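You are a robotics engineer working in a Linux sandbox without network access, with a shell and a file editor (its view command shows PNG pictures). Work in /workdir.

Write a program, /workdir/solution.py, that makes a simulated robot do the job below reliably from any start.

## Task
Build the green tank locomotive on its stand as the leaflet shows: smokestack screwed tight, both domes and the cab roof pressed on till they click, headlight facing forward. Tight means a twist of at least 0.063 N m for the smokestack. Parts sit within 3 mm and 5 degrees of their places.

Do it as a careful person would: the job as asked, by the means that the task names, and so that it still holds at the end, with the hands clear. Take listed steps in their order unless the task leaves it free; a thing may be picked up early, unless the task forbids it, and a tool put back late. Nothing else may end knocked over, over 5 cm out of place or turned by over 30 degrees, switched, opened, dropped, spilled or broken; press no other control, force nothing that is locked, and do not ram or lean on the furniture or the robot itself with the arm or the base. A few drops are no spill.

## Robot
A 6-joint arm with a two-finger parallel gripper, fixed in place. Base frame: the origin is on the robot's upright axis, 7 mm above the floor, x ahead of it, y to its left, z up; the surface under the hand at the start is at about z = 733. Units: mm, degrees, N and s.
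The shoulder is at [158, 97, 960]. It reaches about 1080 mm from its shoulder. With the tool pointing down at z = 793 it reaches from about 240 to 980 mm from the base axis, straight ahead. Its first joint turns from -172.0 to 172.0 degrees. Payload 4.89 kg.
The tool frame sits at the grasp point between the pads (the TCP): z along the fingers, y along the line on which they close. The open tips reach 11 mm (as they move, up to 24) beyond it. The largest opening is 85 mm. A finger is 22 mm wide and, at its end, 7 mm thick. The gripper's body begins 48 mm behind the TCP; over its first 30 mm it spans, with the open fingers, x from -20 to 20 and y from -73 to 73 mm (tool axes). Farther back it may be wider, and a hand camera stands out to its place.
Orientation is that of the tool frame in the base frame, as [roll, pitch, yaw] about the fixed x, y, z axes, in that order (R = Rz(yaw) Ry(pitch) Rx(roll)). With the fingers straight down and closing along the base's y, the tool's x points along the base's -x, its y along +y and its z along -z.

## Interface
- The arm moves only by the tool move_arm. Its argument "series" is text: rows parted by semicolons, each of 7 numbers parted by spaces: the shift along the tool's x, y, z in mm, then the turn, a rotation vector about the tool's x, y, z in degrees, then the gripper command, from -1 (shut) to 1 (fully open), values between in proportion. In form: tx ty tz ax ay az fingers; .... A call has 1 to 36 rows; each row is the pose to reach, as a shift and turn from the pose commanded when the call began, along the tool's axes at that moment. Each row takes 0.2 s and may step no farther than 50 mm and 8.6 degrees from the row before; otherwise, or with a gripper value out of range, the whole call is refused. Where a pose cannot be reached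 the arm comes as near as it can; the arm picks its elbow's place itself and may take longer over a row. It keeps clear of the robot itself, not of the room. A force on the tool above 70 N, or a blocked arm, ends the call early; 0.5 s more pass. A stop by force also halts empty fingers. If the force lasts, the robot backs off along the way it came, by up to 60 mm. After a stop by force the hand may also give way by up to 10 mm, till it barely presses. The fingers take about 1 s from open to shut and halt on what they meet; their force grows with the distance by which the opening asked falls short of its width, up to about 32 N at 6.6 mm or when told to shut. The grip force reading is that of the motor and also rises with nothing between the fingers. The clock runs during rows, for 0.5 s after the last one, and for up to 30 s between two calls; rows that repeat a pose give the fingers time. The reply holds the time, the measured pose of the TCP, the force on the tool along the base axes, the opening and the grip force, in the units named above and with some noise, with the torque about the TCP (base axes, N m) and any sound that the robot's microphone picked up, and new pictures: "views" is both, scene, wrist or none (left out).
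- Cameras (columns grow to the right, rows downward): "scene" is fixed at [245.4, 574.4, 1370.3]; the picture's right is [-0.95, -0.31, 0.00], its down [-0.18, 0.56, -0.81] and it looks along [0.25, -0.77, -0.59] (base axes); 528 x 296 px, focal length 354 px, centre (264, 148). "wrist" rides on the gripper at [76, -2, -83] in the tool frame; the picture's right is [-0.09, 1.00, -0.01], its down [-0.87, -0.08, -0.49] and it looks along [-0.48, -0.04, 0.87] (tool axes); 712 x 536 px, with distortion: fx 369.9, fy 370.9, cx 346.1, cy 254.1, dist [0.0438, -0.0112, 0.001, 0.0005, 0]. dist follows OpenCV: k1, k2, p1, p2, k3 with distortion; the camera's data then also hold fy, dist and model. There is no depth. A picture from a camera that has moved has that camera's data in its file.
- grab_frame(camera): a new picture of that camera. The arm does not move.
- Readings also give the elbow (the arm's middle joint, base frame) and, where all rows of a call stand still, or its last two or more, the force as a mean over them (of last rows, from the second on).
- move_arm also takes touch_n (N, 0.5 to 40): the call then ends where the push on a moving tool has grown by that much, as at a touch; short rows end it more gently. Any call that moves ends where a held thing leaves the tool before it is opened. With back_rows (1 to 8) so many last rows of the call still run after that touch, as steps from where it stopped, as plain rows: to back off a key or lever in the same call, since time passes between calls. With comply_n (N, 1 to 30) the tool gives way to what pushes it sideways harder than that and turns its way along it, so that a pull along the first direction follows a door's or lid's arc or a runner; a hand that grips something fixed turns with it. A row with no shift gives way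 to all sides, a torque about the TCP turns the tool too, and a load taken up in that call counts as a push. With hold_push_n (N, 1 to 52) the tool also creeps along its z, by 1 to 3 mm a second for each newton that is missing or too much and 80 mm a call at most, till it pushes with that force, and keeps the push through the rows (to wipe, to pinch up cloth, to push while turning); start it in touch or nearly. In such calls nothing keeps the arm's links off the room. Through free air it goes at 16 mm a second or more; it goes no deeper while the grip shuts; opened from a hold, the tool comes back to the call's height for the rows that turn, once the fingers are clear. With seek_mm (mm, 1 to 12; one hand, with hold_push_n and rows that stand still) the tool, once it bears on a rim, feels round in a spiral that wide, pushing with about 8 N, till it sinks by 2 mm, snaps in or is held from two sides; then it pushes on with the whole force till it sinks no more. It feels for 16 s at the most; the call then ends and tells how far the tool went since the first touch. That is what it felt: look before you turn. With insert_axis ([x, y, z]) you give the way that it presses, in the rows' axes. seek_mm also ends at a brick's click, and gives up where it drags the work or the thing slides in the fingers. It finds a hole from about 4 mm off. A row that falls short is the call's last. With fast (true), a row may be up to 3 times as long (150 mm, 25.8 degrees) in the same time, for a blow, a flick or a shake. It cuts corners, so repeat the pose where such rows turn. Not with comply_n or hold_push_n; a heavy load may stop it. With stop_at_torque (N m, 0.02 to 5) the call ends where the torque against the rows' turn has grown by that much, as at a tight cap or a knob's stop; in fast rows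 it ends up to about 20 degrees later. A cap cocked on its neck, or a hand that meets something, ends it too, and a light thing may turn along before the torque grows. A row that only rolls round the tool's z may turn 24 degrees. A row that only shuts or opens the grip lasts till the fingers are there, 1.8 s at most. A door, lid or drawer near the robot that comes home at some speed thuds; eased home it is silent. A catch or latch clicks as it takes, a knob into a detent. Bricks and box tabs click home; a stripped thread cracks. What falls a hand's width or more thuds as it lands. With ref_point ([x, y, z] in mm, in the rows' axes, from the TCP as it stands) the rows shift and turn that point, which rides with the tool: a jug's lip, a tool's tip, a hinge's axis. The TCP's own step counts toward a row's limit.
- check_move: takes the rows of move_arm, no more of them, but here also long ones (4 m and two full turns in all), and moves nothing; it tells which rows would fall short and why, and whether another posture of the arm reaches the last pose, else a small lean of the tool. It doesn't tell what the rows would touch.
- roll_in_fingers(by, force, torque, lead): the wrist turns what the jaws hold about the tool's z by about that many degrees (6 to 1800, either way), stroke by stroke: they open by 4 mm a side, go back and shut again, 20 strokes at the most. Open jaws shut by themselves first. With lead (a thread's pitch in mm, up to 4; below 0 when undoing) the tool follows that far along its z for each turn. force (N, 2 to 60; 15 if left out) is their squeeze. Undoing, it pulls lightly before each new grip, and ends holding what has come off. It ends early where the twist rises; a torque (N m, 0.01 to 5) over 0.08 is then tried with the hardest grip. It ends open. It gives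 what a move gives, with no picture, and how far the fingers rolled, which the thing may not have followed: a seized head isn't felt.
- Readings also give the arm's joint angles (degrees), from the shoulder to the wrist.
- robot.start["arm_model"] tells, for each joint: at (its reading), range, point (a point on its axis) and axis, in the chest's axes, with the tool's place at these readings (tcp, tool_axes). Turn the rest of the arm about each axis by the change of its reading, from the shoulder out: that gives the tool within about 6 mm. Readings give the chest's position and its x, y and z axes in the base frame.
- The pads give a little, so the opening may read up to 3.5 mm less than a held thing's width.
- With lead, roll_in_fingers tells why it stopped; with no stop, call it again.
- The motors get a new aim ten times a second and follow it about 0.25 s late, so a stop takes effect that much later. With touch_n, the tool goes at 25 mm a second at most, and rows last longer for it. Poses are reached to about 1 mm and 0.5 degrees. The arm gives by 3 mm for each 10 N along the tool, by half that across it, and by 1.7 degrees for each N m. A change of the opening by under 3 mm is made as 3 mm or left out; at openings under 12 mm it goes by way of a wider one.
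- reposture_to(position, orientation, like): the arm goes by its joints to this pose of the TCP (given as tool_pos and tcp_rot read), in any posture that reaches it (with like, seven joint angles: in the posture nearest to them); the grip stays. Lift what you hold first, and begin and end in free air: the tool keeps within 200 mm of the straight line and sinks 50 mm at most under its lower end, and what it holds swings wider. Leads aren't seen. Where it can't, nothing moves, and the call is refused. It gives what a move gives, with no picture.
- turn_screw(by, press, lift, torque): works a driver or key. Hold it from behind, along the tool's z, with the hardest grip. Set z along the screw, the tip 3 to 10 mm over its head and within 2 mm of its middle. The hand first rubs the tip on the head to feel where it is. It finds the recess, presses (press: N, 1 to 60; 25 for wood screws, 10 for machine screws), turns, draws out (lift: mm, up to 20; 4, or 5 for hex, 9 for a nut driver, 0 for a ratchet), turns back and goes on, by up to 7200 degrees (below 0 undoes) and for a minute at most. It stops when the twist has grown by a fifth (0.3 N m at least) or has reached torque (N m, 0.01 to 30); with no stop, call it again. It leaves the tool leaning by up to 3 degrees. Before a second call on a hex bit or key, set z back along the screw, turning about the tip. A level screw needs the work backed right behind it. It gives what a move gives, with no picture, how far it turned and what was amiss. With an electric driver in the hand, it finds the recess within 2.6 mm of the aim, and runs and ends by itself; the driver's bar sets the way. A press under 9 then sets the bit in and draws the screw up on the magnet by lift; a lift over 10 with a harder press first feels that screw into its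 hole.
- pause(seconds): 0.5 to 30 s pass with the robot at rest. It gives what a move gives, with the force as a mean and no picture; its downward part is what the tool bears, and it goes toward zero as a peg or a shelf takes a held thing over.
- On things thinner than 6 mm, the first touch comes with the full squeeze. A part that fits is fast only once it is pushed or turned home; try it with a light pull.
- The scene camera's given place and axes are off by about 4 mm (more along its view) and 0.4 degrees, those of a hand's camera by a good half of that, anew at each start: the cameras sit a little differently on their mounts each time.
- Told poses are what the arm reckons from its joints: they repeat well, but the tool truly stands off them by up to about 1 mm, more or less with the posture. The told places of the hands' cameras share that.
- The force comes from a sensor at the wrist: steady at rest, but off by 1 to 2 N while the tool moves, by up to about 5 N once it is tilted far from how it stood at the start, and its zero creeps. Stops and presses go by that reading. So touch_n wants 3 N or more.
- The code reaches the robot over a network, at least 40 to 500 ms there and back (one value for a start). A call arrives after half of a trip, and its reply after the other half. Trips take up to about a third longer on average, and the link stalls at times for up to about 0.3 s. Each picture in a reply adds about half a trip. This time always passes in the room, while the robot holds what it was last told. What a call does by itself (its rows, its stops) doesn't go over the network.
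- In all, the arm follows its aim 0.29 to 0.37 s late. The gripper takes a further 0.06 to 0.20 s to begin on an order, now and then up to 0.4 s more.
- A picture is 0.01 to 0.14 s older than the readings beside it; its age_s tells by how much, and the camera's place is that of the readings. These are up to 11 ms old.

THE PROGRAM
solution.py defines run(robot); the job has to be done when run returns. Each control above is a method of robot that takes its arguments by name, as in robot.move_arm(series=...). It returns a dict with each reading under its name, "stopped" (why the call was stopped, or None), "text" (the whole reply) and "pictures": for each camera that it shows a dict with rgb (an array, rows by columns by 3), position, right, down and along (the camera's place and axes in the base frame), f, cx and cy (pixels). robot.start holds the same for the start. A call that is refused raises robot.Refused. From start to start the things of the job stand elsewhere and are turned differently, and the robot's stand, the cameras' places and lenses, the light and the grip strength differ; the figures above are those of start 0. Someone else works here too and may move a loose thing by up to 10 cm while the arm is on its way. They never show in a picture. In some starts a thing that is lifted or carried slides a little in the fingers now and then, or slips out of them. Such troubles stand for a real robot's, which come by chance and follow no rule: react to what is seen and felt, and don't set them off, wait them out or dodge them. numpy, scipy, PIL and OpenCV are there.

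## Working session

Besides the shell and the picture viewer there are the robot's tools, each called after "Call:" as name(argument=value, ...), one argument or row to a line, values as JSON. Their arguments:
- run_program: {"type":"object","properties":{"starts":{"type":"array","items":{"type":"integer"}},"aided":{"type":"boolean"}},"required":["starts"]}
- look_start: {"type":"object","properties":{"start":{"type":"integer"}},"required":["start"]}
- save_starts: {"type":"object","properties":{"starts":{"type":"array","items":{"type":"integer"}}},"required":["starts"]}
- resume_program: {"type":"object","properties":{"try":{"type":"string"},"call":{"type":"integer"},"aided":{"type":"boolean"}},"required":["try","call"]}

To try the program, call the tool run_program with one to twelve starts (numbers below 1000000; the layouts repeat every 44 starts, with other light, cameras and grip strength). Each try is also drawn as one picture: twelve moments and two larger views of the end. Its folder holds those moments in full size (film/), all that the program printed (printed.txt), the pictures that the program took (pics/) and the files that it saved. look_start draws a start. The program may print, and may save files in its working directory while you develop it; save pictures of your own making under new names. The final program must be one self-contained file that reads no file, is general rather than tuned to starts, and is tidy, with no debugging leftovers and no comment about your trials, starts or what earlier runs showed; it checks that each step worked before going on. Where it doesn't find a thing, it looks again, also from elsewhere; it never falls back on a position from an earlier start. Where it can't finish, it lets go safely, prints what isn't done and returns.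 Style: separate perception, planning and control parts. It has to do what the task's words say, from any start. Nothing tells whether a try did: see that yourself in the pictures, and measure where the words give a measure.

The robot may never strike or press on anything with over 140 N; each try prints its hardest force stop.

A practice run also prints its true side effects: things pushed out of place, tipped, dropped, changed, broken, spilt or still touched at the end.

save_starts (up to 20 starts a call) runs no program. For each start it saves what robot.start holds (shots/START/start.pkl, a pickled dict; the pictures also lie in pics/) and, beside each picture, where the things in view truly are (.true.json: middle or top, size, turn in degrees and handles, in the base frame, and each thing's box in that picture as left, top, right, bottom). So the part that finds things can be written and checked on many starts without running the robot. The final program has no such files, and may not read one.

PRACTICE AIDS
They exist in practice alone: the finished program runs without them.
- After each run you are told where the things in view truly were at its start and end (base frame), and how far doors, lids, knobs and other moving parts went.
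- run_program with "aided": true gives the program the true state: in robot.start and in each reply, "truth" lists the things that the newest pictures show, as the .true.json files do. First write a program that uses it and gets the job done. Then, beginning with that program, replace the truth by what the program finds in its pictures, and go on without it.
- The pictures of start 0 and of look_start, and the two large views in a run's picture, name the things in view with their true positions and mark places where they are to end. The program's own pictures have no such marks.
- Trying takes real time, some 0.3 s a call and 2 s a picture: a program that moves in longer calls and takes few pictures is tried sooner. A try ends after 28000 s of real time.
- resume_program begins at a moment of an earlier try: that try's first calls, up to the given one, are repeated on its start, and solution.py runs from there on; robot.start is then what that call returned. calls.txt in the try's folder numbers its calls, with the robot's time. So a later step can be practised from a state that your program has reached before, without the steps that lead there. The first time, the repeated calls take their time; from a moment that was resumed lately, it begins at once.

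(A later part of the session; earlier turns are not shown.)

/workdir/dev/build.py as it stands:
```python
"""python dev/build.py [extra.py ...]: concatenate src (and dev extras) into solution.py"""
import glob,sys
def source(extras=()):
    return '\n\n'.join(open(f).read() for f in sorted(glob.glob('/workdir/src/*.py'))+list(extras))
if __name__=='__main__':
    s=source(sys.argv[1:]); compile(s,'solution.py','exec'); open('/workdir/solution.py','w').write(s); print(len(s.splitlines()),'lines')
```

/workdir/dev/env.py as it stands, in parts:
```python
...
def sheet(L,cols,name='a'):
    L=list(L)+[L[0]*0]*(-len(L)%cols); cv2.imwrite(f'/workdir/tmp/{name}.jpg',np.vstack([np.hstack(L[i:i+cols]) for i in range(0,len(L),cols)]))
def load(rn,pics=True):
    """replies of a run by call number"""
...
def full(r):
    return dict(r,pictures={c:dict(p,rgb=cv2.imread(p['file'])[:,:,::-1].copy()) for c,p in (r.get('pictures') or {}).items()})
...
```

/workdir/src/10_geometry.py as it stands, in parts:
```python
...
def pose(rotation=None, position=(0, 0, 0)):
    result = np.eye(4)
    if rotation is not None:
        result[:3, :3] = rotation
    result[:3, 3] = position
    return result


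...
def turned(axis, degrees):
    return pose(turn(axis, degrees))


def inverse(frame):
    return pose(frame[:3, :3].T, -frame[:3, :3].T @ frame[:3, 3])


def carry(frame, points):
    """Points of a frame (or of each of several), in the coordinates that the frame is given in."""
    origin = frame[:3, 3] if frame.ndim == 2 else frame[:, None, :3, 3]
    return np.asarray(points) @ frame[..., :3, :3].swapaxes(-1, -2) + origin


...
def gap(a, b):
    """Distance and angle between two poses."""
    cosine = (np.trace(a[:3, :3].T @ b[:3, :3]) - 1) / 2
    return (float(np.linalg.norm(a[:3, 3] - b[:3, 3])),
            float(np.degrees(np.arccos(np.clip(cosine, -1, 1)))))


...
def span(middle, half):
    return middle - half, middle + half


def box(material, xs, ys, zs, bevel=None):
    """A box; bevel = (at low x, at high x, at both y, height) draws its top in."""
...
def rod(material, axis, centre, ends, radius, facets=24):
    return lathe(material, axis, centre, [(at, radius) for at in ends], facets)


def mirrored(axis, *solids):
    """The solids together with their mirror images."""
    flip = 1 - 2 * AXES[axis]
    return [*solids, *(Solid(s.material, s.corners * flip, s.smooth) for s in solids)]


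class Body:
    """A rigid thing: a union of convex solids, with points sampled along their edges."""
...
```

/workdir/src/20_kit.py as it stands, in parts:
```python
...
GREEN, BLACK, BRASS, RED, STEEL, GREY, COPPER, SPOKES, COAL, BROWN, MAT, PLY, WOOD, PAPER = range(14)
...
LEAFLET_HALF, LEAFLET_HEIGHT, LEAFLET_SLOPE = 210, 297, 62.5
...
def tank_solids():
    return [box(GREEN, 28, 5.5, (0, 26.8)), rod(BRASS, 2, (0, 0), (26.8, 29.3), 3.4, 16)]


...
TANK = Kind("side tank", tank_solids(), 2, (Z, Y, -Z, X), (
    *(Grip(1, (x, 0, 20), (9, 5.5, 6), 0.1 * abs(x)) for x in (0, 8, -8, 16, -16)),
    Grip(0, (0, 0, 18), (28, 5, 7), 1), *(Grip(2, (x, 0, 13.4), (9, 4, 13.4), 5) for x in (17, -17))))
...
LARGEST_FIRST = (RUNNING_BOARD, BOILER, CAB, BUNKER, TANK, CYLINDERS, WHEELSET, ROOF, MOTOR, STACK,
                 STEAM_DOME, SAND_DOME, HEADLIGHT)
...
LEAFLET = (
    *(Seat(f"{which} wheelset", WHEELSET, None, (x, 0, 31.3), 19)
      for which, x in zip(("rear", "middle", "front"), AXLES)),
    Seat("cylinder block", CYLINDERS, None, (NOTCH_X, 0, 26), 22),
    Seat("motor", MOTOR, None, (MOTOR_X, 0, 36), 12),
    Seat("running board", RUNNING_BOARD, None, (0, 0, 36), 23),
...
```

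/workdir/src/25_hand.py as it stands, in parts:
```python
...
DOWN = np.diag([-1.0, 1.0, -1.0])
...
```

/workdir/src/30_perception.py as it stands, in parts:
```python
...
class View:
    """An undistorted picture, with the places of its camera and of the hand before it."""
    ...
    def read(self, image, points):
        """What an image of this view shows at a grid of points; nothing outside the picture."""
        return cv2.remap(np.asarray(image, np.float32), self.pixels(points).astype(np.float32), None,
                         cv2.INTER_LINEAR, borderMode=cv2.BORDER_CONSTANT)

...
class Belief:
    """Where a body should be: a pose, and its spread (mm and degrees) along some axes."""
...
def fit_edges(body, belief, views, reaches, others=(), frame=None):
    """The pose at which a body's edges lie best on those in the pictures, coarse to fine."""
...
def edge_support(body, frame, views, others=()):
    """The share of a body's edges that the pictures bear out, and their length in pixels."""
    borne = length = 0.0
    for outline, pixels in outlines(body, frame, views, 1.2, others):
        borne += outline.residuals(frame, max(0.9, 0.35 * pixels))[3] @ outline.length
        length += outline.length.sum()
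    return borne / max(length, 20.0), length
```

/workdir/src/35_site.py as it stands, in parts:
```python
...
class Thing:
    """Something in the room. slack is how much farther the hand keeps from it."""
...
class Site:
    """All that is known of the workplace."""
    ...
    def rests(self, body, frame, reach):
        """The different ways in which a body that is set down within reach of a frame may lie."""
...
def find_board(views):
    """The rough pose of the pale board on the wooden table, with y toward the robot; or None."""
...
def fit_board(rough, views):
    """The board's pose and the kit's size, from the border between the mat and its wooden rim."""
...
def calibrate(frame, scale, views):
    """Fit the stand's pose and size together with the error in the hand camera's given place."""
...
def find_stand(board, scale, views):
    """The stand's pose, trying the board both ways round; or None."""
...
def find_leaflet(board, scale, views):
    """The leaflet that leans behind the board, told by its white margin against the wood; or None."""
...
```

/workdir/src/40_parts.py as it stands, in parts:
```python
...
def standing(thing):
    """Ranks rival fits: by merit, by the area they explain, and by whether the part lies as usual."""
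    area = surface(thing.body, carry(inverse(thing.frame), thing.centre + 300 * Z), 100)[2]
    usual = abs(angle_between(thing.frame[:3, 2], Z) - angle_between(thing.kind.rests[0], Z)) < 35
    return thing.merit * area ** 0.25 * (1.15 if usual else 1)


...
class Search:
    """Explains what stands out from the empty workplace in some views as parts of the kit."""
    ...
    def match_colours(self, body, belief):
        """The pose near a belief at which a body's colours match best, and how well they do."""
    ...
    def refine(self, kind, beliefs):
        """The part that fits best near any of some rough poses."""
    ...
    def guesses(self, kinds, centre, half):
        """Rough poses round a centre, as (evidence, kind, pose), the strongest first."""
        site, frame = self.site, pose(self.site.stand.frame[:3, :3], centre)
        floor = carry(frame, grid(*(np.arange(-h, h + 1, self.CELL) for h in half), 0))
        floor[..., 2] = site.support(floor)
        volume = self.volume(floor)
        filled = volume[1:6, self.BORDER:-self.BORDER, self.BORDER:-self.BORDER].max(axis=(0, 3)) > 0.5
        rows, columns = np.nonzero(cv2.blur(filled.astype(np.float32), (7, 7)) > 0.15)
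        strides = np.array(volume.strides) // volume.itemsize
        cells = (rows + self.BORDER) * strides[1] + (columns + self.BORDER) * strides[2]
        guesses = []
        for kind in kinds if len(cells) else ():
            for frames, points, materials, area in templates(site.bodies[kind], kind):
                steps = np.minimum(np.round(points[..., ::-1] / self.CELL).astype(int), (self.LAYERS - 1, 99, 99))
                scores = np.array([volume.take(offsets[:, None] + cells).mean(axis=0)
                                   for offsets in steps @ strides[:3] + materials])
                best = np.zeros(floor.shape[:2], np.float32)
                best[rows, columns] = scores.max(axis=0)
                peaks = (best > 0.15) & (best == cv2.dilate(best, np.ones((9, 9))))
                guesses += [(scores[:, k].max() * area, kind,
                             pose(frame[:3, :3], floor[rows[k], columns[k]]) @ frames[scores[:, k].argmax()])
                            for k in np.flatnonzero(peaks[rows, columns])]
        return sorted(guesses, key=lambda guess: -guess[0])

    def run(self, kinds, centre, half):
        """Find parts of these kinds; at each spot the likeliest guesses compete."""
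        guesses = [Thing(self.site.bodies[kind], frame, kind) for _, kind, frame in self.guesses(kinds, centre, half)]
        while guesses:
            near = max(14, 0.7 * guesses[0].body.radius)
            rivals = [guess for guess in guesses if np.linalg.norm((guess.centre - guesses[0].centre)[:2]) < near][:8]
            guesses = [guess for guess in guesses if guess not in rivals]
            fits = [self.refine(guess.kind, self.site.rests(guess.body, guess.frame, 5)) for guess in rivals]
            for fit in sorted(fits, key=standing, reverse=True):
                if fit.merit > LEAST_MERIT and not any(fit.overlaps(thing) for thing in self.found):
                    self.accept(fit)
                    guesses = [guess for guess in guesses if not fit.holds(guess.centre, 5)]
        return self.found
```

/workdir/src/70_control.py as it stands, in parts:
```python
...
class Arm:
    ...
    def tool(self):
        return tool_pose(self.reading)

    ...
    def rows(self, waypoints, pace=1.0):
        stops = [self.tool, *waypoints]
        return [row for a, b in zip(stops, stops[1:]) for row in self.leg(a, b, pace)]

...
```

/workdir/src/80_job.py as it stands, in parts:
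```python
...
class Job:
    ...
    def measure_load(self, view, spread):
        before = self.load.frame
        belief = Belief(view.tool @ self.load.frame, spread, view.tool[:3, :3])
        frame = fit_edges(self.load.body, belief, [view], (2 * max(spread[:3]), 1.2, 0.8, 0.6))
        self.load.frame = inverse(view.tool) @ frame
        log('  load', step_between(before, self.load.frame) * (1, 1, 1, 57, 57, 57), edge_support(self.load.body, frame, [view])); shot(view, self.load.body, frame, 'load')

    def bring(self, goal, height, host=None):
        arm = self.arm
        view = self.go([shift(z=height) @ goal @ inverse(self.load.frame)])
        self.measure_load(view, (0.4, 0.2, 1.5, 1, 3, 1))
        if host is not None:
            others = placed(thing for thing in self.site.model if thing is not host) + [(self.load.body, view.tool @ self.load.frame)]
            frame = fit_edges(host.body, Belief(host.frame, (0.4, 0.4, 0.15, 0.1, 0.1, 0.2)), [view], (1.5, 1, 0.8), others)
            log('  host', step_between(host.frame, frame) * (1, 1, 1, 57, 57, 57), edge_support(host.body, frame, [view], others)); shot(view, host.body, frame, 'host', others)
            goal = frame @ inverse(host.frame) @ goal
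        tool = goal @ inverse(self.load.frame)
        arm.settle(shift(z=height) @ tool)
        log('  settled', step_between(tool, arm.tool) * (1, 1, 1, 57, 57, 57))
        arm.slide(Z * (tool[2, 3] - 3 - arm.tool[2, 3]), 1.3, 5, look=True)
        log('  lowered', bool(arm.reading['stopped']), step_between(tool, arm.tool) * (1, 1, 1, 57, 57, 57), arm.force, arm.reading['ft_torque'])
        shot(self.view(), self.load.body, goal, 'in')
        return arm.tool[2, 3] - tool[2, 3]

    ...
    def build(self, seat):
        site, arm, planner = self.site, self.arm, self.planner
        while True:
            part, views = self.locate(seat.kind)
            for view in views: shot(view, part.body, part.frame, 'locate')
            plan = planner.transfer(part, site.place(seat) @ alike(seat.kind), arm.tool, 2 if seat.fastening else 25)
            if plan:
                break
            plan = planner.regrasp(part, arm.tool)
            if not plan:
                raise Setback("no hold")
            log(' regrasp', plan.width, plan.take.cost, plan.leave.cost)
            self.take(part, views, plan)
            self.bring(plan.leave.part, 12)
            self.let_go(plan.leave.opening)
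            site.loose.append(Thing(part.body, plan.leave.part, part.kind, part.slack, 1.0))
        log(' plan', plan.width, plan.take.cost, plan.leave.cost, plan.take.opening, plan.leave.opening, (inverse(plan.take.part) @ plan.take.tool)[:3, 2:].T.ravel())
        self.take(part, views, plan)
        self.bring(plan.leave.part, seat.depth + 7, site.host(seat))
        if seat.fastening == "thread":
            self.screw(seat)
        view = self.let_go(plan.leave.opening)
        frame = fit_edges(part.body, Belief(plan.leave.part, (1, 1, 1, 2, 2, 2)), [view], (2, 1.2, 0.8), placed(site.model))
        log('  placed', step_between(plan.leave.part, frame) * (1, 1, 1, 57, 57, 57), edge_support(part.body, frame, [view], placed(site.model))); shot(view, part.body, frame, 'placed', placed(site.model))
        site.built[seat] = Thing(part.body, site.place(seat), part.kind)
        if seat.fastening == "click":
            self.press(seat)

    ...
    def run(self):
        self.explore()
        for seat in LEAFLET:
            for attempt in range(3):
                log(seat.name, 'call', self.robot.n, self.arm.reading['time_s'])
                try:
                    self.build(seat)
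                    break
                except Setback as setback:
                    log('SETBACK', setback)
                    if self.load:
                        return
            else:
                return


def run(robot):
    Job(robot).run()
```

View /workdir/runs/011_start16/sheet1.jpg

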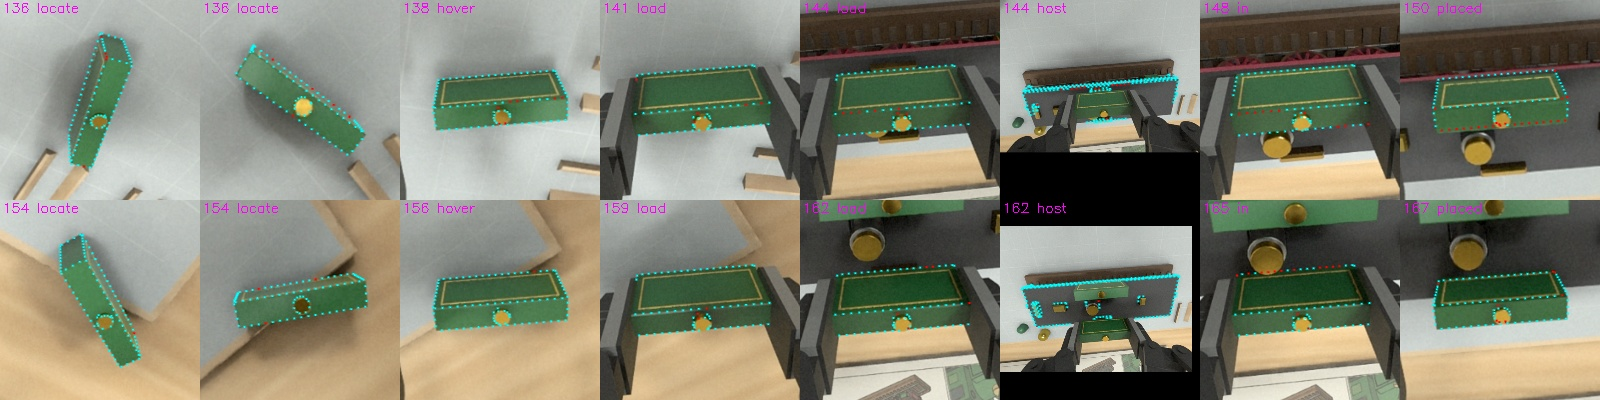

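```bash
cd /workdir/dev && cat >> env.py <<'EOF'
def site_of(rn):
    """re-run the site part of a run's start"""
    R=load(rn); fn=f'/workdir/tmp/site_{rn}.pkl'; P=[n for n in R if n and R[n].get('pictures')][:14]
    if not os.path.exists(fn):
        V=[View(full(R[n])) for n in P]; B=find_board([View(full(R[0]),c) for c in('scene','wrist')]); B,s=fit_board(B,V[:8]); F=find_stand(B,s,V[:8]); L=find_leaflet(B,s,V[:8])
        F,s,C,_=calibrate(F,s,V[8:]+V[:8]); pickle.dump((F,s,C,L.frame),open(fn,'wb'))
    F,s,C,LF=pickle.load(open(fn,'rb'))
    site=Site(F,s,Thing(Body([box(PAPER, LEAFLET_HALF, (-LEAFLET_HEIGHT, 0), (-4, 0))], spacing=8),LF,slack=4))
    return site,R,(lambda n:View(full(R[n]),correction=C)),P
EOF
cat > t8.py <<'EOF'
from env import *
site,R,view,P=site_of('011_start16'); V=[view(n) for n in P[:8]]; S=Search(site,V); c=np.array([354.,-184,760])
for g in S.guesses(LARGEST_FIRST,site.board.centre,(470,290)):
    if np.linalg.norm(carry(g[2],site.bodies[g[1]].centre)-c)<60 and g[0]>500:
        B=site.rests(site.bodies[g[1]],g[2],5); t=S.refine(g[1],B); print(round(g[0]),g[1].name,carry(g[2],site.bodies[g[1]].centre)-c,t.centre-c,round(t.merit,2),round(standing(t),2),[(round(gap(b.frame,g[2])[1]),round(S.match_colours(t.body,b)[1],2)) for b in B],t.frame[2,:3])
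print([(t.kind.name,round(float(t.merit),2)) for t in S.run(LARGEST_FIRST,site.board.centre,(470,290))])
R=load('011_start2'); ims=[full(R[n])['pictures']['wrist']['rgb'][200:420,220:500,::-1] for n in R if n>140 and R[n].get('pictures')][-2:]
sheet([cv2.resize(i,None,fx=2.5,fy=2.5,interpolation=cv2.INTER_CUBIC) for i in ims],2)
EOF
python t8.py
```

```text
2753 boiler [-0.92  0.87  0.66] [0.66 0.14 0.86] 0.71 6.41 [(0, 0.84)] [-0.    0.01  1.  ]
2335 boiler [-2.92 -1.37 -5.02] [-1.81 -1.09 -8.8 ] 0.1 0.84 [(23, 0.5)] [ 0.06  0.87 -0.48]
2225 boiler [ -0.23 -11.85  -5.  ] [ 0.46 -3.8  -7.52] 0.16 1.3 [(23, 0.42), (0, 0.47)] [ 0.01 -1.    0.09]
1199 side tank [ -4.68  -7.86 -15.78] [ -3.75 -10.09 -15.88] 0.32 1.98 [(0, 0.77)] [-0.    1.    0.01]
1122 coal bunker [ -4.68  -7.85 -12.02] [ -4.96 -11.43 -12.2 ] 0.42 2.49 [(0, 0.86)] [ 1. -0.  0.]
1053 coal bunker [-2.45 -9.85 -9.48] [ -1.91 -10.86  -9.4 ] 0.47 2.6 [(0, 0.83)] [-0.  0. -1.]
1023 running board [-20.74 -25.68   6.32] [-21.21 -21.9    6.23] 0.0 0.0 [(0, 0.16)] [ 0.02 -1.    0.  ]
990 coal bunker [ -6.69 -10.08  -9.48] [-5.27 -9.61 -9.34] 0.23 1.47 [(0, 0.8)] [-0.  0.  1.]
990 coal bunker [-18.95 -19.24  -9.49] [-16.35 -22.16  -9.7 ] 0.28 1.79 [(0, 0.8)] [-0. -0.  1.]
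919 coal bunker [ 25.38  25.63 -12.04] [ 22.43  26.47 -11.74] 0.33 1.94 [(0, 0.71)] [ 1.    0.01 -0.01]
903 running board [-32.77 -39.07   6.33] [-25.   -34.77   5.98] 0.0 0.0 [(0, 0.11)] [0.01 1.   0.  ]
899 coal bunker [29.85 21.62 -9.48] [29.5  18.69 -9.7 ] 0.47 2.58 [(0, 0.77)] [ 0.01 -0.01 -1.  ]
891 cab [-6.93 -5.84 -2.91] [-8.75 -8.77 -3.17] 0.0 0.0 [(0, 0.09)] [1.   0.01 0.  ]
852 running board [-14.5  -23.22   6.33] [-13.54 -24.85   6.34] 0.0 0.0 [(0, 0.17)] [ 0.01  1.   -0.01]
822 coal bunker [-2.47 -9.83  3.5 ] [-3.35 -8.78  3.59] 0.33 1.56 [(0, 0.86)] [0. 1. 0.]
815 coal bunker [29.85 21.62 -9.48] [29.15 18.38 -9.65] 0.45 2.84 [(0, 0.67)] [-0.01 -0.01  1.  ]
804 side tank [ -8.47 -16.55  -7.17] [ -7.04 -12.86  -6.82] 0.25 1.39 [(0, 0.73)] [0.   0.01 1.  ]
793 side tank [-2.46 -9.85 -7.17] [-1.67 -8.9  -7.2 ] 0.27 1.33 [(0, 0.9)] [-0.01  0.01 -1.  ]
772 side tank [30.07 17.39 -7.17] [28.29 17.34 -7.11] 0.27 1.53 [(0, 0.8)] [ 0.   -0.01  1.  ]
704 cylinder block [-29.19 -26.17 -11.95] [-24.15 -30.02 -11.93] 0.25 1.4 [(0, 0.63)] [ 0.01  0.01 -1.  ]
697 side tank [30.07 17.39 -7.17] [31.42 15.89 -7.22] 0.41 2.04 [(0, 0.84)] [ 0.01 -0.01 -1.  ]
695 side tank [-4.71 -7.83  5.37] [ -6.03 -15.15   4.85] 0.32 1.34 [(0, 0.81)] [ 1.    0.02 -0.  ]
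663 coal bunker [31.6  28.11  3.49] [32.71 25.74  3.49] 0.26 1.21 [(0, 0.69)] [-0.01  1.    0.01]
661 wheelset [-33.21 -30.62  -3.  ] [-31.98 -33.47  -3.31] 0.21 1.07 [(0, 0.66)] [-0.03  1.    0.02]
617 cab [-10.49 -18.76   5.57] [-15.39 -19.09   5.13] 0.15 0.97 [(0, 0.29)] [-0.03  1.    0.02]
602 cylinder block [-28.97 -30.4  -11.94] [-23.67 -25.7  -11.61] 0.22 1.44 [(0, 0.54)] [-0.01  0.    1.  ]
546 side tank [33.61 30.34  5.37] [31.94 30.55  5.17] 0.19 0.82 [(0, 0.66)] [ 1. -0.  0.]
534 cylinder block [-28.74 -34.64 -11.45] [-24.84 -31.86 -11.65] 0.23 1.16 [(0, 0.51)] [ 1.    0.01 -0.  ]
[('running board', 0.7), ('sand dome', 0.41), ('coal bunker', 0.47), ('cab roof', 0.68), ('cab', 0.57), ('coal bunker', 0.75), ('coal bunker', 0.38), ('side tank', 0.8), ('cylinder block', 0.66), ('side tank', 0.72), ('wheelset', 0.64), ('wheelset', 0.62), ('steam dome', 0.92), ('smokestack', 0.43), ('sand dome', 0.95), ('motor', 0.68), ('wheelset', 0.48), ('headlight', 0.7)]
```

View /workdir/tmp/a.jpg

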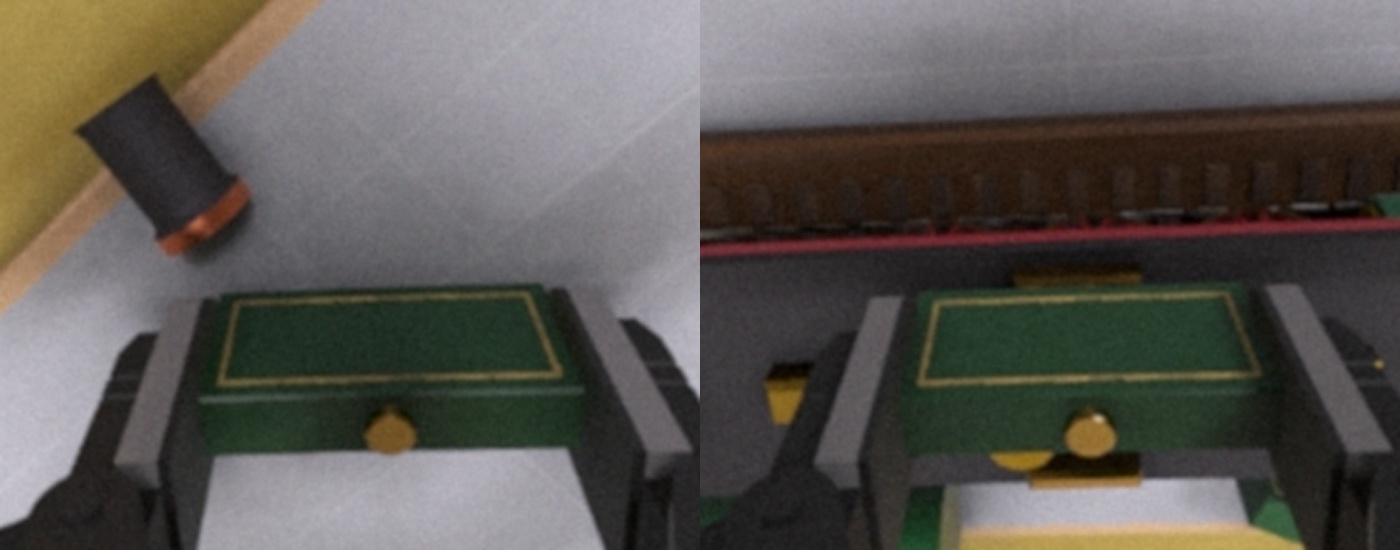

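```bash
cd /workdir/dev && cat > t8.py <<'EOF'
from env import *
# measure the tank's lining on rectified faces
for rn,ns in (('011_start2',(141,)),('011_start16',(141,159))):
    site,R,view,P=site_of(rn); b=site.bodies[TANK]; s=site.scale
    for n in ns:
        while not R[n].get('pictures'): n+=1
        v=view(n); f=fit_edges(b,Belief(v.tool@inverse(pose(DOWN,(0,0,27.5))),(1,.5,.4,.5,.5,.5),v.tool[:3,:3]),[v],(1,.8,.6)); y=5.5*np.sign(carry(inverse(f),v.camera[:3,3])[1])
        xs=np.arange(-27,27,.1); zs=np.arange(0.5,26,.1)
        px=v.read(v.rgb[...,0],carry(f,s*np.array([[(x,y,z) for x in xs] for z in range(8,20)]))).mean(0); pz=v.read(v.rgb[...,0],carry(f,s*np.array([[(x,y,z) for z in zs] for x in range(-18,18)]))).mean(0)
        print(xs[px[:270].argmax()],xs[270+px[270:].argmax()],zs[pz[:120].argmax()],zs[120+pz[120:].argmax()],(px>(px.max()+np.median(px))/2).sum()/20)
EOF
python t8.py
```

```text
-4.199999999999676 3.836930773104541e-13 12.399999999999997 24.099999999999994 5.15
-27.0 26.900000000000766 0.7999999999999999 25.899999999999995 7.25
-27.0 26.900000000000766 0.8999999999999999 25.899999999999995 3.9
```

```bash
cd /workdir/dev && sed -i "s/('011_start2',(141,))/('011_start2',(144,))/; s/np.arange(-27,27,.1)/np.arange(-26,26,.1)/; s/np.arange(0.5,26,.1)/np.arange(1.8,25,.1)/; s/v.rgb\[...,0\]/v.rgb[...,0]-v.rgb[...,2]/g" t8.py && python t8.py
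```

```text
-9.999999999999773 6.40000000000046 13.10000000000001 14.300000000000011 5.5
0.9000000000003823 6.500000000000462 3.700000000000002 20.60000000000002 6.75
0.9000000000003823 25.900000000000738 13.10000000000001 24.90000000000002 3.75
```

```bash
cd /workdir/dev && cat > t8.py <<'EOF'
from env import *
ims=[]
site,R,view,P=site_of('011_start16'); b=site.bodies[TANK]; s=site.scale
for n in (141,159):
    v=view(n); f=fit_edges(b,Belief(v.tool@inverse(pose(DOWN,(0,0,27.5)))@turned(Z,90),(1,.5,.4,.5,.5,.5),v.tool[:3,:3]),[v],(1,.8,.6)); y=5.5*np.sign(carry(inverse(f),v.camera[:3,3])[1])
    xs=np.arange(-26.5,26.5,.1); zs=np.arange(1.8,25,.1); I=v.rgb[...,0]-v.rgb[...,2]
    px=v.read(I,carry(f,s*np.array([[(x,y,z) for x in xs] for z in range(8,20)]))).mean(0); pz=v.read(I,carry(f,s*np.array([[(x,y,z) for z in zs] for x in range(-18,18)]))).mean(0)
    print(edge_support(b,f,[v]),np.array([xs[px[:270].argmax()],xs[270+px[270:].argmax()],zs[pz[:120].argmax()],zs[120+pz[120:].argmax()],(px>(px.max()+np.median(px))/2).sum()/20]))
EOF
python t8.py
```

```text
(np.float64(0.8161862013818425), np.float64(600.7509066676379)) [-24.6   24.9    3.3   23.9    0.95]
(np.float64(0.8377759381876139), np.float64(603.5895416869234)) [-24.7  25.    3.3  23.8   1.2]
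```

```bash
cd /workdir && python - <<'EOF'
p='src/20_kit.py'; s=open(p).read()
s=s.replace('''    return [box(GREEN, 28, 5.5, (0, 26.8)), rod(BRASS, 2, (0, 0), (26.8, 29.3), 3.4, 16)]''','''    line = 0.45
    return [box(GREEN, 28, 5.5, (0, 26.8)), rod(BRASS, 2, (0, 0), (26.8, 29.3), 3.4, 16),
            *(box(BRASS, 24.8, 5.52, span(z, line)) for z in (3.25, 23.8)),
            *mirrored(0, box(BRASS, span(24.8, line), 5.52, (3.25, 23.8)))]''')
open(p,'w').write(s)
p='src/40_parts.py'; s=open(p).read()
old=s[s.index("        guesses = [Thing(self.site.bodies[kind], frame, kind) for _"):s.index("            guesses = [guess for guess in guesses if guess not in rivals]")]
new='''        guesses = self.guesses(kinds, centre, half)
        while guesses:
            lead = guesses[0]
            rivals = [guess for guess in guesses if guess.merit > 0.55 * lead.merit
                      and np.linalg.norm((guess.centre - lead.centre)[:2]) < max(14, 0.7 * lead.body.radius)][:8]
'''
s=s.replace(old,new)
old=s[s.index("                guesses += [(scores[:, k].max() * area"):s.index("    def run(self, kinds")]
new='''                for k in np.flatnonzero(peaks[rows, columns]):
                    place = pose(frame[:3, :3], floor[rows[k], columns[k]]) @ frames[scores[:, k].argmax()]
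                    guesses.append(Thing(site.bodies[kind], place, kind, merit=scores[:, k].max() * area))
        return sorted(guesses, key=lambda guess: -guess.merit)

'''
s=s.replace(old,new).replace('"""Rough poses round a centre, as (evidence, kind, pose), the strongest first."""','"""Parts at rough poses round a centre, those that would explain the most first."""')
open(p,'w').write(s)
p='src/80_job.py'; s=open(p).read()
s=s.replace("self.measure_load(view, (0.4, 0.2, 1.5, 1, 3, 1))","self.measure_load(view, (0.15, 0.15, 0.15, 0.3, 0.3, 0.3))").replace("(2 * max(spread[:3]), 1.2, 0.8, 0.6)","(1.2, 0.8, 0.6)")
s=s.replace("        for seat in LEAFLET:\n            for attempt","        for seat in LEAFLET[len(self.site.built):]:\n            for attempt")
s=s.replace("2 if seat.fastening else 25","2 if seat.fastening == 'thread' else 25")
open(p,'w').write(s)
EOF
cat >> dev/record.py <<'EOF'
import glob as _gl
_K={k.name:k for k in LARGEST_FIRST}; _S={s.name:s for s in LEAFLET}
_build,_explore,_init=Job.build,Job.explore,Job.__init__
def _b(self,seat):
    s=self.site
    _pk.dump(dict(t=self.arm.reading['time_s'],C=self.correction,bearing=self.bearing,F=s.stand.frame,scale=s.scale,L=s.leaflet.frame,opening=self.arm.opening,start=self.first,
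        loose=[(t.kind.name,t.frame,t.merit) for t in s.loose],built=[(k.name,t.frame) for k,t in s.built.items()],mat=s.mat,wood=s.wood,pos=self.arm.reading['tool_pos']),open(f'state_{self.robot.n}.pkl','wb'))
    return _build(self,seat)
def _i(self,robot):
    self.state=None; self.first={k:v for k,v in robot.start.items() if k!='pictures'}
    if robot.start['time_s']>0:
        for f in sorted(_gl.glob('/workdir/runs/*/state_*.pkl'))[::-1]:
            d=_pk.load(open(f,'rb'))
            if abs(d['t']-robot.start['time_s'])<3 and np.allclose(d['pos'],robot.start['tool_pos'],atol=1.5): self.state=d; break
        real=robot.start; robot.start=self.first=self.state['start']; _init(self,robot); self.arm.reading=robot.start=real
    else:
        self.first['pictures']={c:{k:v for k,v in p.items() if k!='rgb'} for c,p in robot.start['pictures'].items()}; _init(self,robot)
def _e(self):
    d=self.state
    if d is None: return _explore(self)
    s=Site(d['F'],d['scale'],Thing(Body([box(PAPER, LEAFLET_HALF, (-LEAFLET_HEIGHT, 0), (-4, 0))], spacing=8),d['L'],slack=4)); s.mat,s.wood=d['mat'],d['wood']
    s.loose=[Thing(s.bodies[_K[n]],f,_K[n],1.5,m) for n,f,m in d['loose']]; s.built={_S[n]:Thing(s.bodies[_S[n].kind],f,_S[n].kind) for n,f in d['built']}
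    self.planner.site=self.site=s; self.planner.floor=s.table; self.correction=d['C']; self.bearing=d['bearing']; self.arm.opening=d['opening']
Job.build,Job.explore,Job.__init__=_b,_e,_i
EOF
python dev/build.py dev/record.py; cd dev; python t7.py a 16
```

```text
1872 lines
16 16 [112] 0.8 9.1 [(0.46, 'wheelset'), (0.57, 'cab'), (0.62, 'wheelset')]
```

Call:
run_program(
  starts=[2,16],
)

```text
start 2: the program ran to its end; ended at 954 s after 375 calls; force stops 0; side effects: none; picture: runs/012_start2/film.png
truly, at the start (base frame, mm): red driving wheelset middle [507.0, -285.0, 772.0], turned -121.0 degrees; red driving wheelset middle [778.0, -72.0, 772.0], turned 146.0 degrees; red driving wheelset middle [730.0, -138.0, 772.0], turned -10.0 degrees; can motor middle [691.0, -77.0, 776.0], turned -88.0 degrees; cylinder block middle [626.0, -170.0, 768.0], turned 156.0 degrees; running board middle [552.0, -350.0, 769.0], turned 39.0 degrees; side tank middle [582.0, -237.0, 772.0], turned 6.0 degrees; side tank middle [731.0, -418.0, 772.0], turned 21.0 degrees; green boiler middle [618.0, -548.0, 781.0], turned 48.0 degrees; green cab middle [486.0, -660.0, 781.0], turned -35.0 degrees; coal bunker middle [449.0, -325.0, 771.0], turned 155.0 degrees; cab roof middle [391.0, -568.0, 766.0], turned 142.0 degrees; smokestack middle [544.0, -208.0, 766.0], turned 123.0 degrees; brass steam dome middle [447.0, -509.0, 768.0], turned -178.0 degrees
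truly, at the end (base frame, mm): cylinder block middle [674.0, -363.0, 795.0], turned -134.0 degrees; running board middle [626.0, -416.0, 805.0], turned -133.0 degrees; side tank middle [608.0, -401.0, 824.0], turned 47.0 degrees; side tank middle [642.0, -434.0, 824.0], turned 47.0 degrees; green boiler middle [643.0, -397.0, 833.0], turned -133.0 degrees; green cab middle [587.0, -458.0, 833.0], turned 47.0 degrees; coal bunker middle [567.0, -480.0, 823.0], turned -133.0 degrees; red headlight middle [682.0, -354.0, 855.0], turned -133.0 degrees; cab roof middle [362.0, -485.0, 766.0], turned 141.0 degrees; smokestack middle [669.0, -369.0, 860.0], turned -128.0 degrees; green sand dome middle [645.0, -395.0, 856.0], turned 83.0 degrees; brass steam dome middle [620.0, -421.0, 858.0], turned 160.0 degrees; locomotive frame stand middle [626.0, -416.0, 788.0], turned -133.0 degrees; tank locomotive kit board middle [590.0, -381.0, 756.0], turned -133.0 degrees; tank locomotive leaflet middle [871.0, -528.0, 882.0], turned -141.0 degrees

start 16: the program ran to its end; ended at 992 s after 394 calls; force stops 0; side effects: none; picture: runs/012_start16/film.png
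truly, at the start (base frame, mm): red driving wheelset middle [712.0, -17.0, 752.0], turned -59.0 degrees; red driving wheelset middle [824.0, -272.0, 743.0], turned -39.0 degrees; red driving wheelset middle [469.0, -73.0, 752.0], turned 62.0 degrees; can motor middle [544.0, 1.0, 755.0], turned 27.0 degrees; cylinder block middle [630.0, 35.0, 748.0], turned -157.0 degrees; running board middle [475.0, -189.0, 749.0], turned -131.0 degrees; side tank middle [796.0, -98.0, 751.0], turned 18.0 degrees; side tank middle [629.0, -134.0, 751.0], turned 154.0 degrees; green boiler middle [354.0, -184.0, 760.0], turned 43.0 degrees; green cab middle [298.0, -275.0, 760.0], turned -126.0 degrees; coal bunker middle [272.0, -606.0, 749.0], turned -87.0 degrees; red headlight middle [224.0, -534.0, 745.0], turned 139.0 degrees; cab roof middle [186.0, -360.0, 746.0], turned -121.0 degrees; smokestack middle [381.0, -558.0, 746.0], turned -140.0 degrees; green sand dome middle [440.0, -440.0, 746.0], turned -15.0 degrees; brass steam dome middle [477.0, -424.0, 747.0], turned 14.0 degrees
truly, at the end (base frame, mm): cylinder block middle [542.0, -240.0, 773.0], turned -132.0 degrees; running board middle [496.0, -290.0, 783.0], turned -132.0 degrees; side tank middle [512.0, -306.0, 800.0], turned 48.0 degrees; side tank middle [479.0, -277.0, 800.0], turned -132.0 degrees; green boiler middle [512.0, -272.0, 809.0], turned -132.0 degrees; green cab middle [460.0, -330.0, 809.0], turned -132.0 degrees; coal bunker middle [441.0, -351.0, 800.0], turned -133.0 degrees; cab roof middle [460.0, -330.0, 833.0], turned -132.0 degrees; smokestack middle [536.0, -245.0, 834.0], turned -83.0 degrees; green sand dome middle [514.0, -270.0, 830.0], turned -1.0 degrees; brass steam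 dome middle [492.0, -296.0, 832.0], turned 68.0 degrees; locomotive frame stand middle [496.0, -290.0, 766.0], turned -132.0 degrees; tank locomotive kit board middle [461.0, -258.0, 737.0], turned -132.0 degrees; tank locomotive leaflet middle [637.0, -503.0, 863.0], turned -131.0 degrees
```

```bash
cd /workdir && sed -n '/^boiler/,$p' runs/012_start16/log.txt | grep -v -e '^joint' -e '^elbow' -e '^chest' -e '  down' -e '  settled' -e '  host' -e '  load' -e '  hover'; echo; sed -n '/^smokestack/,$p' runs/012_start2/log.txt | grep -v -e '^joint' -e '^elbow' -e '^chest' -e '  down' -e '  settled' -e '  host' -e '  load' -e '  hover'
```

```text
boiler call 170 412.4
 plan 31.59 0.41 1.04 47.59 47.59 [ 0.   -0.   -1.   18.8   0.   38.91]
  grip 31.59 31.1 33.3 [-0.4  0.5  0.8]
  lowered True [-0.19  0.16  0.59 -0.02  0.04 -0.01] [-0.4  0.2  0.5] [0.03, -0.03, -0.02]
  placed [ 0.04  0.2  -0.17  0.04 -0.33 -0.15] [   0.81 2120.35]
cab call 188 462.1
 plan 52.65 0.34 0.14 68.65 68.65 [ 0.   -0.   -1.    0.    0.   42.56]
  grip 52.65 52.5 27.6 [-0.2  0.1  1.1]
  lowered True [ 0.3  -0.56  0.1  -0.04  0.02 -0.28] [ 0.3 -0.6  0.9] [0.09, 0.02, -0.02]
  placed [ 0.09 -0.45 -0.15  0.07  0.16 -0.29] [   0.73 1458.82]
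coal bunker call 205 504.8
 plan 48.89 1.52 0.78 64.89 64.89 [ 0.   -0.   -1.    4.    0.   29.14]
  grip 48.89 48.8 27.5 [ 0.2 -1.4  0.1]
  lowered True [ 0.75  0.57  5.35 -0.1   0.3   0.06] [0.3 0.3 1. ] [-0.07, 0.0, -0.02]
  placed [ 0.34  0.72 -0.75 -0.44 -0.13 -0.44] [  0.45 141.61]
smokestack call 223 549.5
SETBACK it has been moved
smokestack call 231 564.7
 regrasp 15.04 2.99 0.13
  grip 15.04 15.2 35.1 [-0.1 -0.1  0.7]
  lowered True [ 0.77 -0.08  0.06 -0.2  -0.    0.02] [-0.2 -0.4  0.6] [0.01, -0.03, 0.0]
 regrasp 15.04 4.12 6.63
  grip 15.04 14.8 27.7 [0.4 1.9 1.1]
  lowered True [-0.13 -0.74  0.86  0.02 -0.27 -0.22] [-1.2 -4.5  0.6] [0.33, 0.01, 0.52]
 plan 15.04 0.07 0.5 31.04 31.04 [ 0.   -0.   -1.    0.    0.   31.31]
  grip 15.04 14.8 27.6 [ 0.6 -0.1  0.3]
  lowered True [ 0.03  0.    2.38 -0.3   0.03  0.11] [0.3 0.2 0.7] [-0.04, 0.01, 0.0]
time_s: 758.7
tool_pos: [535.2, -244.8, 860.4]
tcp_rot: [178.6, 0.6, 137.4]
ft_force: [0.3, -0.2, 0.3]
mean force: [0.33, 0.1, 0.91]
ft_torque: [0.02, 0.02, -0.02]
width: 22.6
finger_force: 0.2
fingers rolled: 900.0
strokes: 7
  placed [-0.7   0.01  1.44  0.86  1.42  0.11] [  0.83 346.9 ]
sand dome call 287 763.3
 plan 15.04 1.6 0.72 31.04 31.04 [ 0.   -0.   -1.   -0.    0.   26.23]
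  grip 15.04 14.8 33.6 [ 0.4 -0.2  0.5]
  lowered True [-0.2  -0.15 -0.16 -0.04  0.01 -0.02] [ 0.4 -0.6  0.9] [0.06, 0.04, -0.01]
  placed [0.19 0.06 0.74 1.41 0.11 0.06] [  0.59 120.84]
  touch [-0.01 -1.03 -0.62] [-0.1  0.5  0.8]
  press [ 0.09 -0.73 -0.72] [-0.9 -1.2  5.1] []
  press [ 0.19 -0.83 -0.82] [-1.5  0.9 10.3] []
  press [ 0.29 -0.83 -0.82] [-2.2  2.1 15.2] []
  press [ 0.39 -0.93 -0.92] [-3.2  3.1 19.9] []
  press [ 0.29 -0.83 -0.92] [-1.4  0.6 24.3] []
  press [ 0.39 -0.93 -1.02] [-2.3  1.4 29. ] []
  press [ 0.39 -0.93 -1.02] [-2.7  1.8 33.9] []
  press [ 0.49 -1.03 -1.12] [-3.6  2.7 38.8] []
  press [ 0.79 -1.13 -1.02] [-3.8  3.  41.1] []
steam dome call 316 823.9
 plan 17.86 0.99 0.78 33.86 33.86 [-0.   -0.   -1.    0.    0.   26.55]
  grip 17.86 17.8 31.8 [ 0.5 -0.1  0.4]
  lowered True [ 0.11 -0.01  0.12  0.12 -0.04 -0.21] [ 0.4 -0.2  1. ] [-0.01, -0.03, 0.02]
  placed [-0.6   0.7  -0.01  0.13  0.17 -0.21] [  0.8  132.45]
  touch [-0.09 -0.55 -0.58] [ 0.1 -0.2  0.7]
  press [-0.09 -0.55 -0.68] [-0.4  0.5  4.7] []
  press [-0.09 -0.65 -0.78] [-1.4  1.4 10.3] []
  press [ 0.01 -0.75 -0.78] [-1.9  2.3 15.2] []
  press [ 0.11 -0.85 -0.88] [-2.6  3.2 20.2] []
  press [ 0.21 -0.95 -0.88] [-3.5  4.  25.1] []
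  press [ 0.41 -0.95 -0.88] [-4.2  4.6 30.2] []
  press [ 0.41 -1.05 -0.98] [-2.3  5.1 34.2] []
  press [ 0.51 -1.05 -0.98] [-3.3  3.4 38.8] []
  press [ 0.61 -1.15 -0.98] [-4.1  4.2 43.5] []
headlight call 347 890.5
 plan 11.28 0.68 0.81 27.28 27.28 [-0.  -0.  -1.   4.   0.  27.2]
  grip 11.28 3.3 0.1 [ 0.2 -0.4  0.5]
  lowered True [ 0.28  0.17  2.88  0.07 -0.13  0.18] [0.2 0.6 4.2] [-0.01, 0.07, -0.01]
  placed [ 0.21 -0.31  0.08  0.09 -0.09  0.4 ] [  0.25 148.16]
cab roof call 364 930.9
 plan 39.49 0.57 2.52 55.49 55.49 [-0.    0.   -1.    0.    0.   25.46]
  grip 39.49 39.6 32.3 [0.5 0.1 1. ]
  lowered True [ 0.09 -0.33  1.9   0.09  0.09  0.1 ] [0.5 0.  1.5] [0.0, 0.06, 0.0]
  placed [ 0.42 -0.42  2.28 -1.41 -1.82 -0.35] [  0.74 594.54]
  touch [-0.31 -0.28 -0.24] [0.2 0.  1.5]
  press [-0.21 -0.38 -0.34] [-0.2  0.2  5.9] []
  press [-0.11 -0.48 -0.44] [-1.   1.4 10.9] []
  press [-0.41 -0.68 -0.54] [ 0.2  1.9 15.3] []
  press [-0.01 -0.48 -0.64] [-2.7  1.4 20.4] []
  press [-0.21 -0.58 -0.64] [-1.4  2.2 24.6] []
  press [-0.21 -0.68 -0.74] [-2.1  2.9 29.5] []
  press [-0.01 -0.78 -0.74] [-3.   4.1 34.4] []
  press [-0.31 -0.88 -1.74] [-3.5  5.1 34.6] []
  press [-0.21 -0.88 -1.84] [-4.3  5.1 39.2] []
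END 394 1074.87

smokestack call 223 549.7
 regrasp 15.96 3.61 5.01
SETBACK it has been moved
smokestack call 229 562.1
 regrasp 15.96 4.02 5.46
  grip 15.96 16.0 65.8 [ 0.4 -0.4  1. ]
  lowered True [ 0.23 -0.21 -1.26 -0.21  0.04  0.18] [-0.6  0.9  2.7] [0.17, -0.19, 0.21]
 plan 15.96 0.09 0.36 31.96 31.96 [-0.   -0.   -1.    0.   -0.   31.93]
  grip 15.96 16.0 47.9 [ 0.2 -1.   0.5]
  lowered True [ 0.14  0.29  2.09 -0.26  0.2  -0.23] [0.1 0.3 2.3] [-0.06, -0.01, 0.02]
time_s: 715.0
tool_pos: [669.5, -367.0, 881.3]
tcp_rot: [179.4, 0.9, 121.4]
ft_force: [-0.5, 0.2, 1.2]
mean force: [-0.38, 0.29, 1.21]
ft_torque: [-0.01, -0.05, 0.01]
width: 23.5
finger_force: 0.1
fingers rolled: 900.0
strokes: 7
  placed [ 0.16  0.02 -0.37 -0.4   0.47  0.02] [  0.74 281.7 ]
sand dome call 267 719.5
 plan 15.96 1.21 0.78 31.96 31.96 [-0.    0.   -1.    0.   -0.   26.45]
  grip 15.96 15.7 46.8 [-0.4 -0.4  1.4]
  lowered True [ 0.24  0.03  0.46 -0.07  0.23 -0.12] [ 0.  -1.2  2.9] [0.2, -0.02, 0.03]
  placed [-0.8   0.3   0.26  0.13  0.96  0.01] [ 0.65 89.42]
  touch [ 0.57 -0.23  0.71] [ 0.  -0.4  2.6]
  press [ 0.57 -0.33  0.51] [-0.4 -0.3  5.6] []
  press [ 0.87 -0.43  0.21] [-0.3  0.1  9.5] []
  press [ 1.07 -0.23 -0.49] [-1.   0.4 10.8] []
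  press [ 1.17 -0.33 -0.59] [-2.1  1.2 15.8] []
  press [ 1.17 -0.33 -0.59] [-2.8  2.1 19.7] []
  press [ 1.07 -0.33 -0.59] [-0.9  2.  23.3] []
  press [ 1.07 -0.43 -0.69] [-1.4  2.3 27.5] []
  press [ 1.07 -0.43 -0.69] [-2.1  3.1 31.2] []
  press [ 1.17 -0.53 -0.69] [-2.9  3.7 35.6] []
steam dome call 296 780.2
 plan 18.96 0.7 0.62 34.96 34.96 [-0.    0.   -1.    0.   -0.   26.77]
  grip 18.96 18.8 65.9 [ 0.1 -0.1  0.6]
  lowered True [ 0.27 -0.64  0.92 -0.08  0.33 -0.31] [-0.4 -0.2  1.9] [0.0, -0.08, 0.01]
  placed [-0.06 -0.64  0.69  0.31  0.35 -0.2 ] [ 0.72 88.68]
  touch [0.25 0.06 0.67] [-0.1 -0.9  3.1]
  press [ 0.35 -0.04  0.47] [-0.1 -0.8  6.2] []
  press [ 0.25 -0.24 -0.43] [-1.   0.   7.8] []
  press [ 0.35 -0.24 -0.53] [-1.6  0.7 11.9] []
  press [ 0.25 -0.24 -0.53] [ 0.1  0.4 15.5] []
  press [ 0.25 -0.34 -0.53] [ 0.   1.  19.6] []
  press [ 0.25 -0.44 -0.53] [-0.5  1.6 23.5] []
  press [ 0.35 -0.44 -0.63] [-1.3  2.4 27.3] []
  press [ 0.35 -0.54 -0.63] [-2.   3.1 31.3] []
  press [ 0.35 -0.44 -0.63] [-3.   1.6 35.1] []
headlight call 327 843.0
 plan 11.97 0.62 1.34 27.97 27.97 [ 0.   -0.   -1.    4.    0.   27.49]
  grip 11.97 12.0 52.7 [-0.3 -0.7  1.1]
  lowered True [ 0.26 -0.    0.02  0.   -0.1   0.18] [-1.2  0.1  2.3] [0.0, -0.18, 0.0]
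  placed [-0.04  0.5   0.48 -0.12 -0.18 -0.03] [  0.78 276.3 ]
cab roof call 345 888.2
 plan 41.9 0.55 1.4 57.9 57.9 [-0.    0.   -1.    0.    0.   26.93]
  grip 41.9 34.4 0.0 [-0.6 -0.9  1.4]
  lowered True [ 0.13  0.13  1.15  0.07 -0.01  0.26] [-0.3 -0.8  2.8] [0.08, -0.02, 0.0]
  placed [ 0.06  0.11  0.08  0.24 -1.06  0.75] [  0.43 475.84]
  touch [ 0.46 -0.66 -3.91] [-0.9 -0.4  1.2]
  press [ 0.06 -0.66 -5.91] [-0.9 -0.9  1.3] []
  press [ 0.06 -0.46 -8.21] [-0.8 -0.4  1.7] []
  press [  0.26  -0.56 -10.11] [-0.2  0.1  1.2] []
  press [  0.26  -0.66 -12.01] [-0.4 -0.3  1.8] []
  press [  0.06  -0.56 -14.31] [-0.4 -0.1  1.5] []
  press [  0.36  -0.56 -16.21] [-0.2 -0.5  1.3] []
  press [  0.46  -0.66 -18.41] [-0.2 -0.4  1.8] []
  press [  0.36  -0.86 -20.21] [-0.1 -1.3  1.8] []
  press [ -0.94  -0.56 -22.11] [ 1.1 -1.3  2.3] []
END 375 1095.74
```

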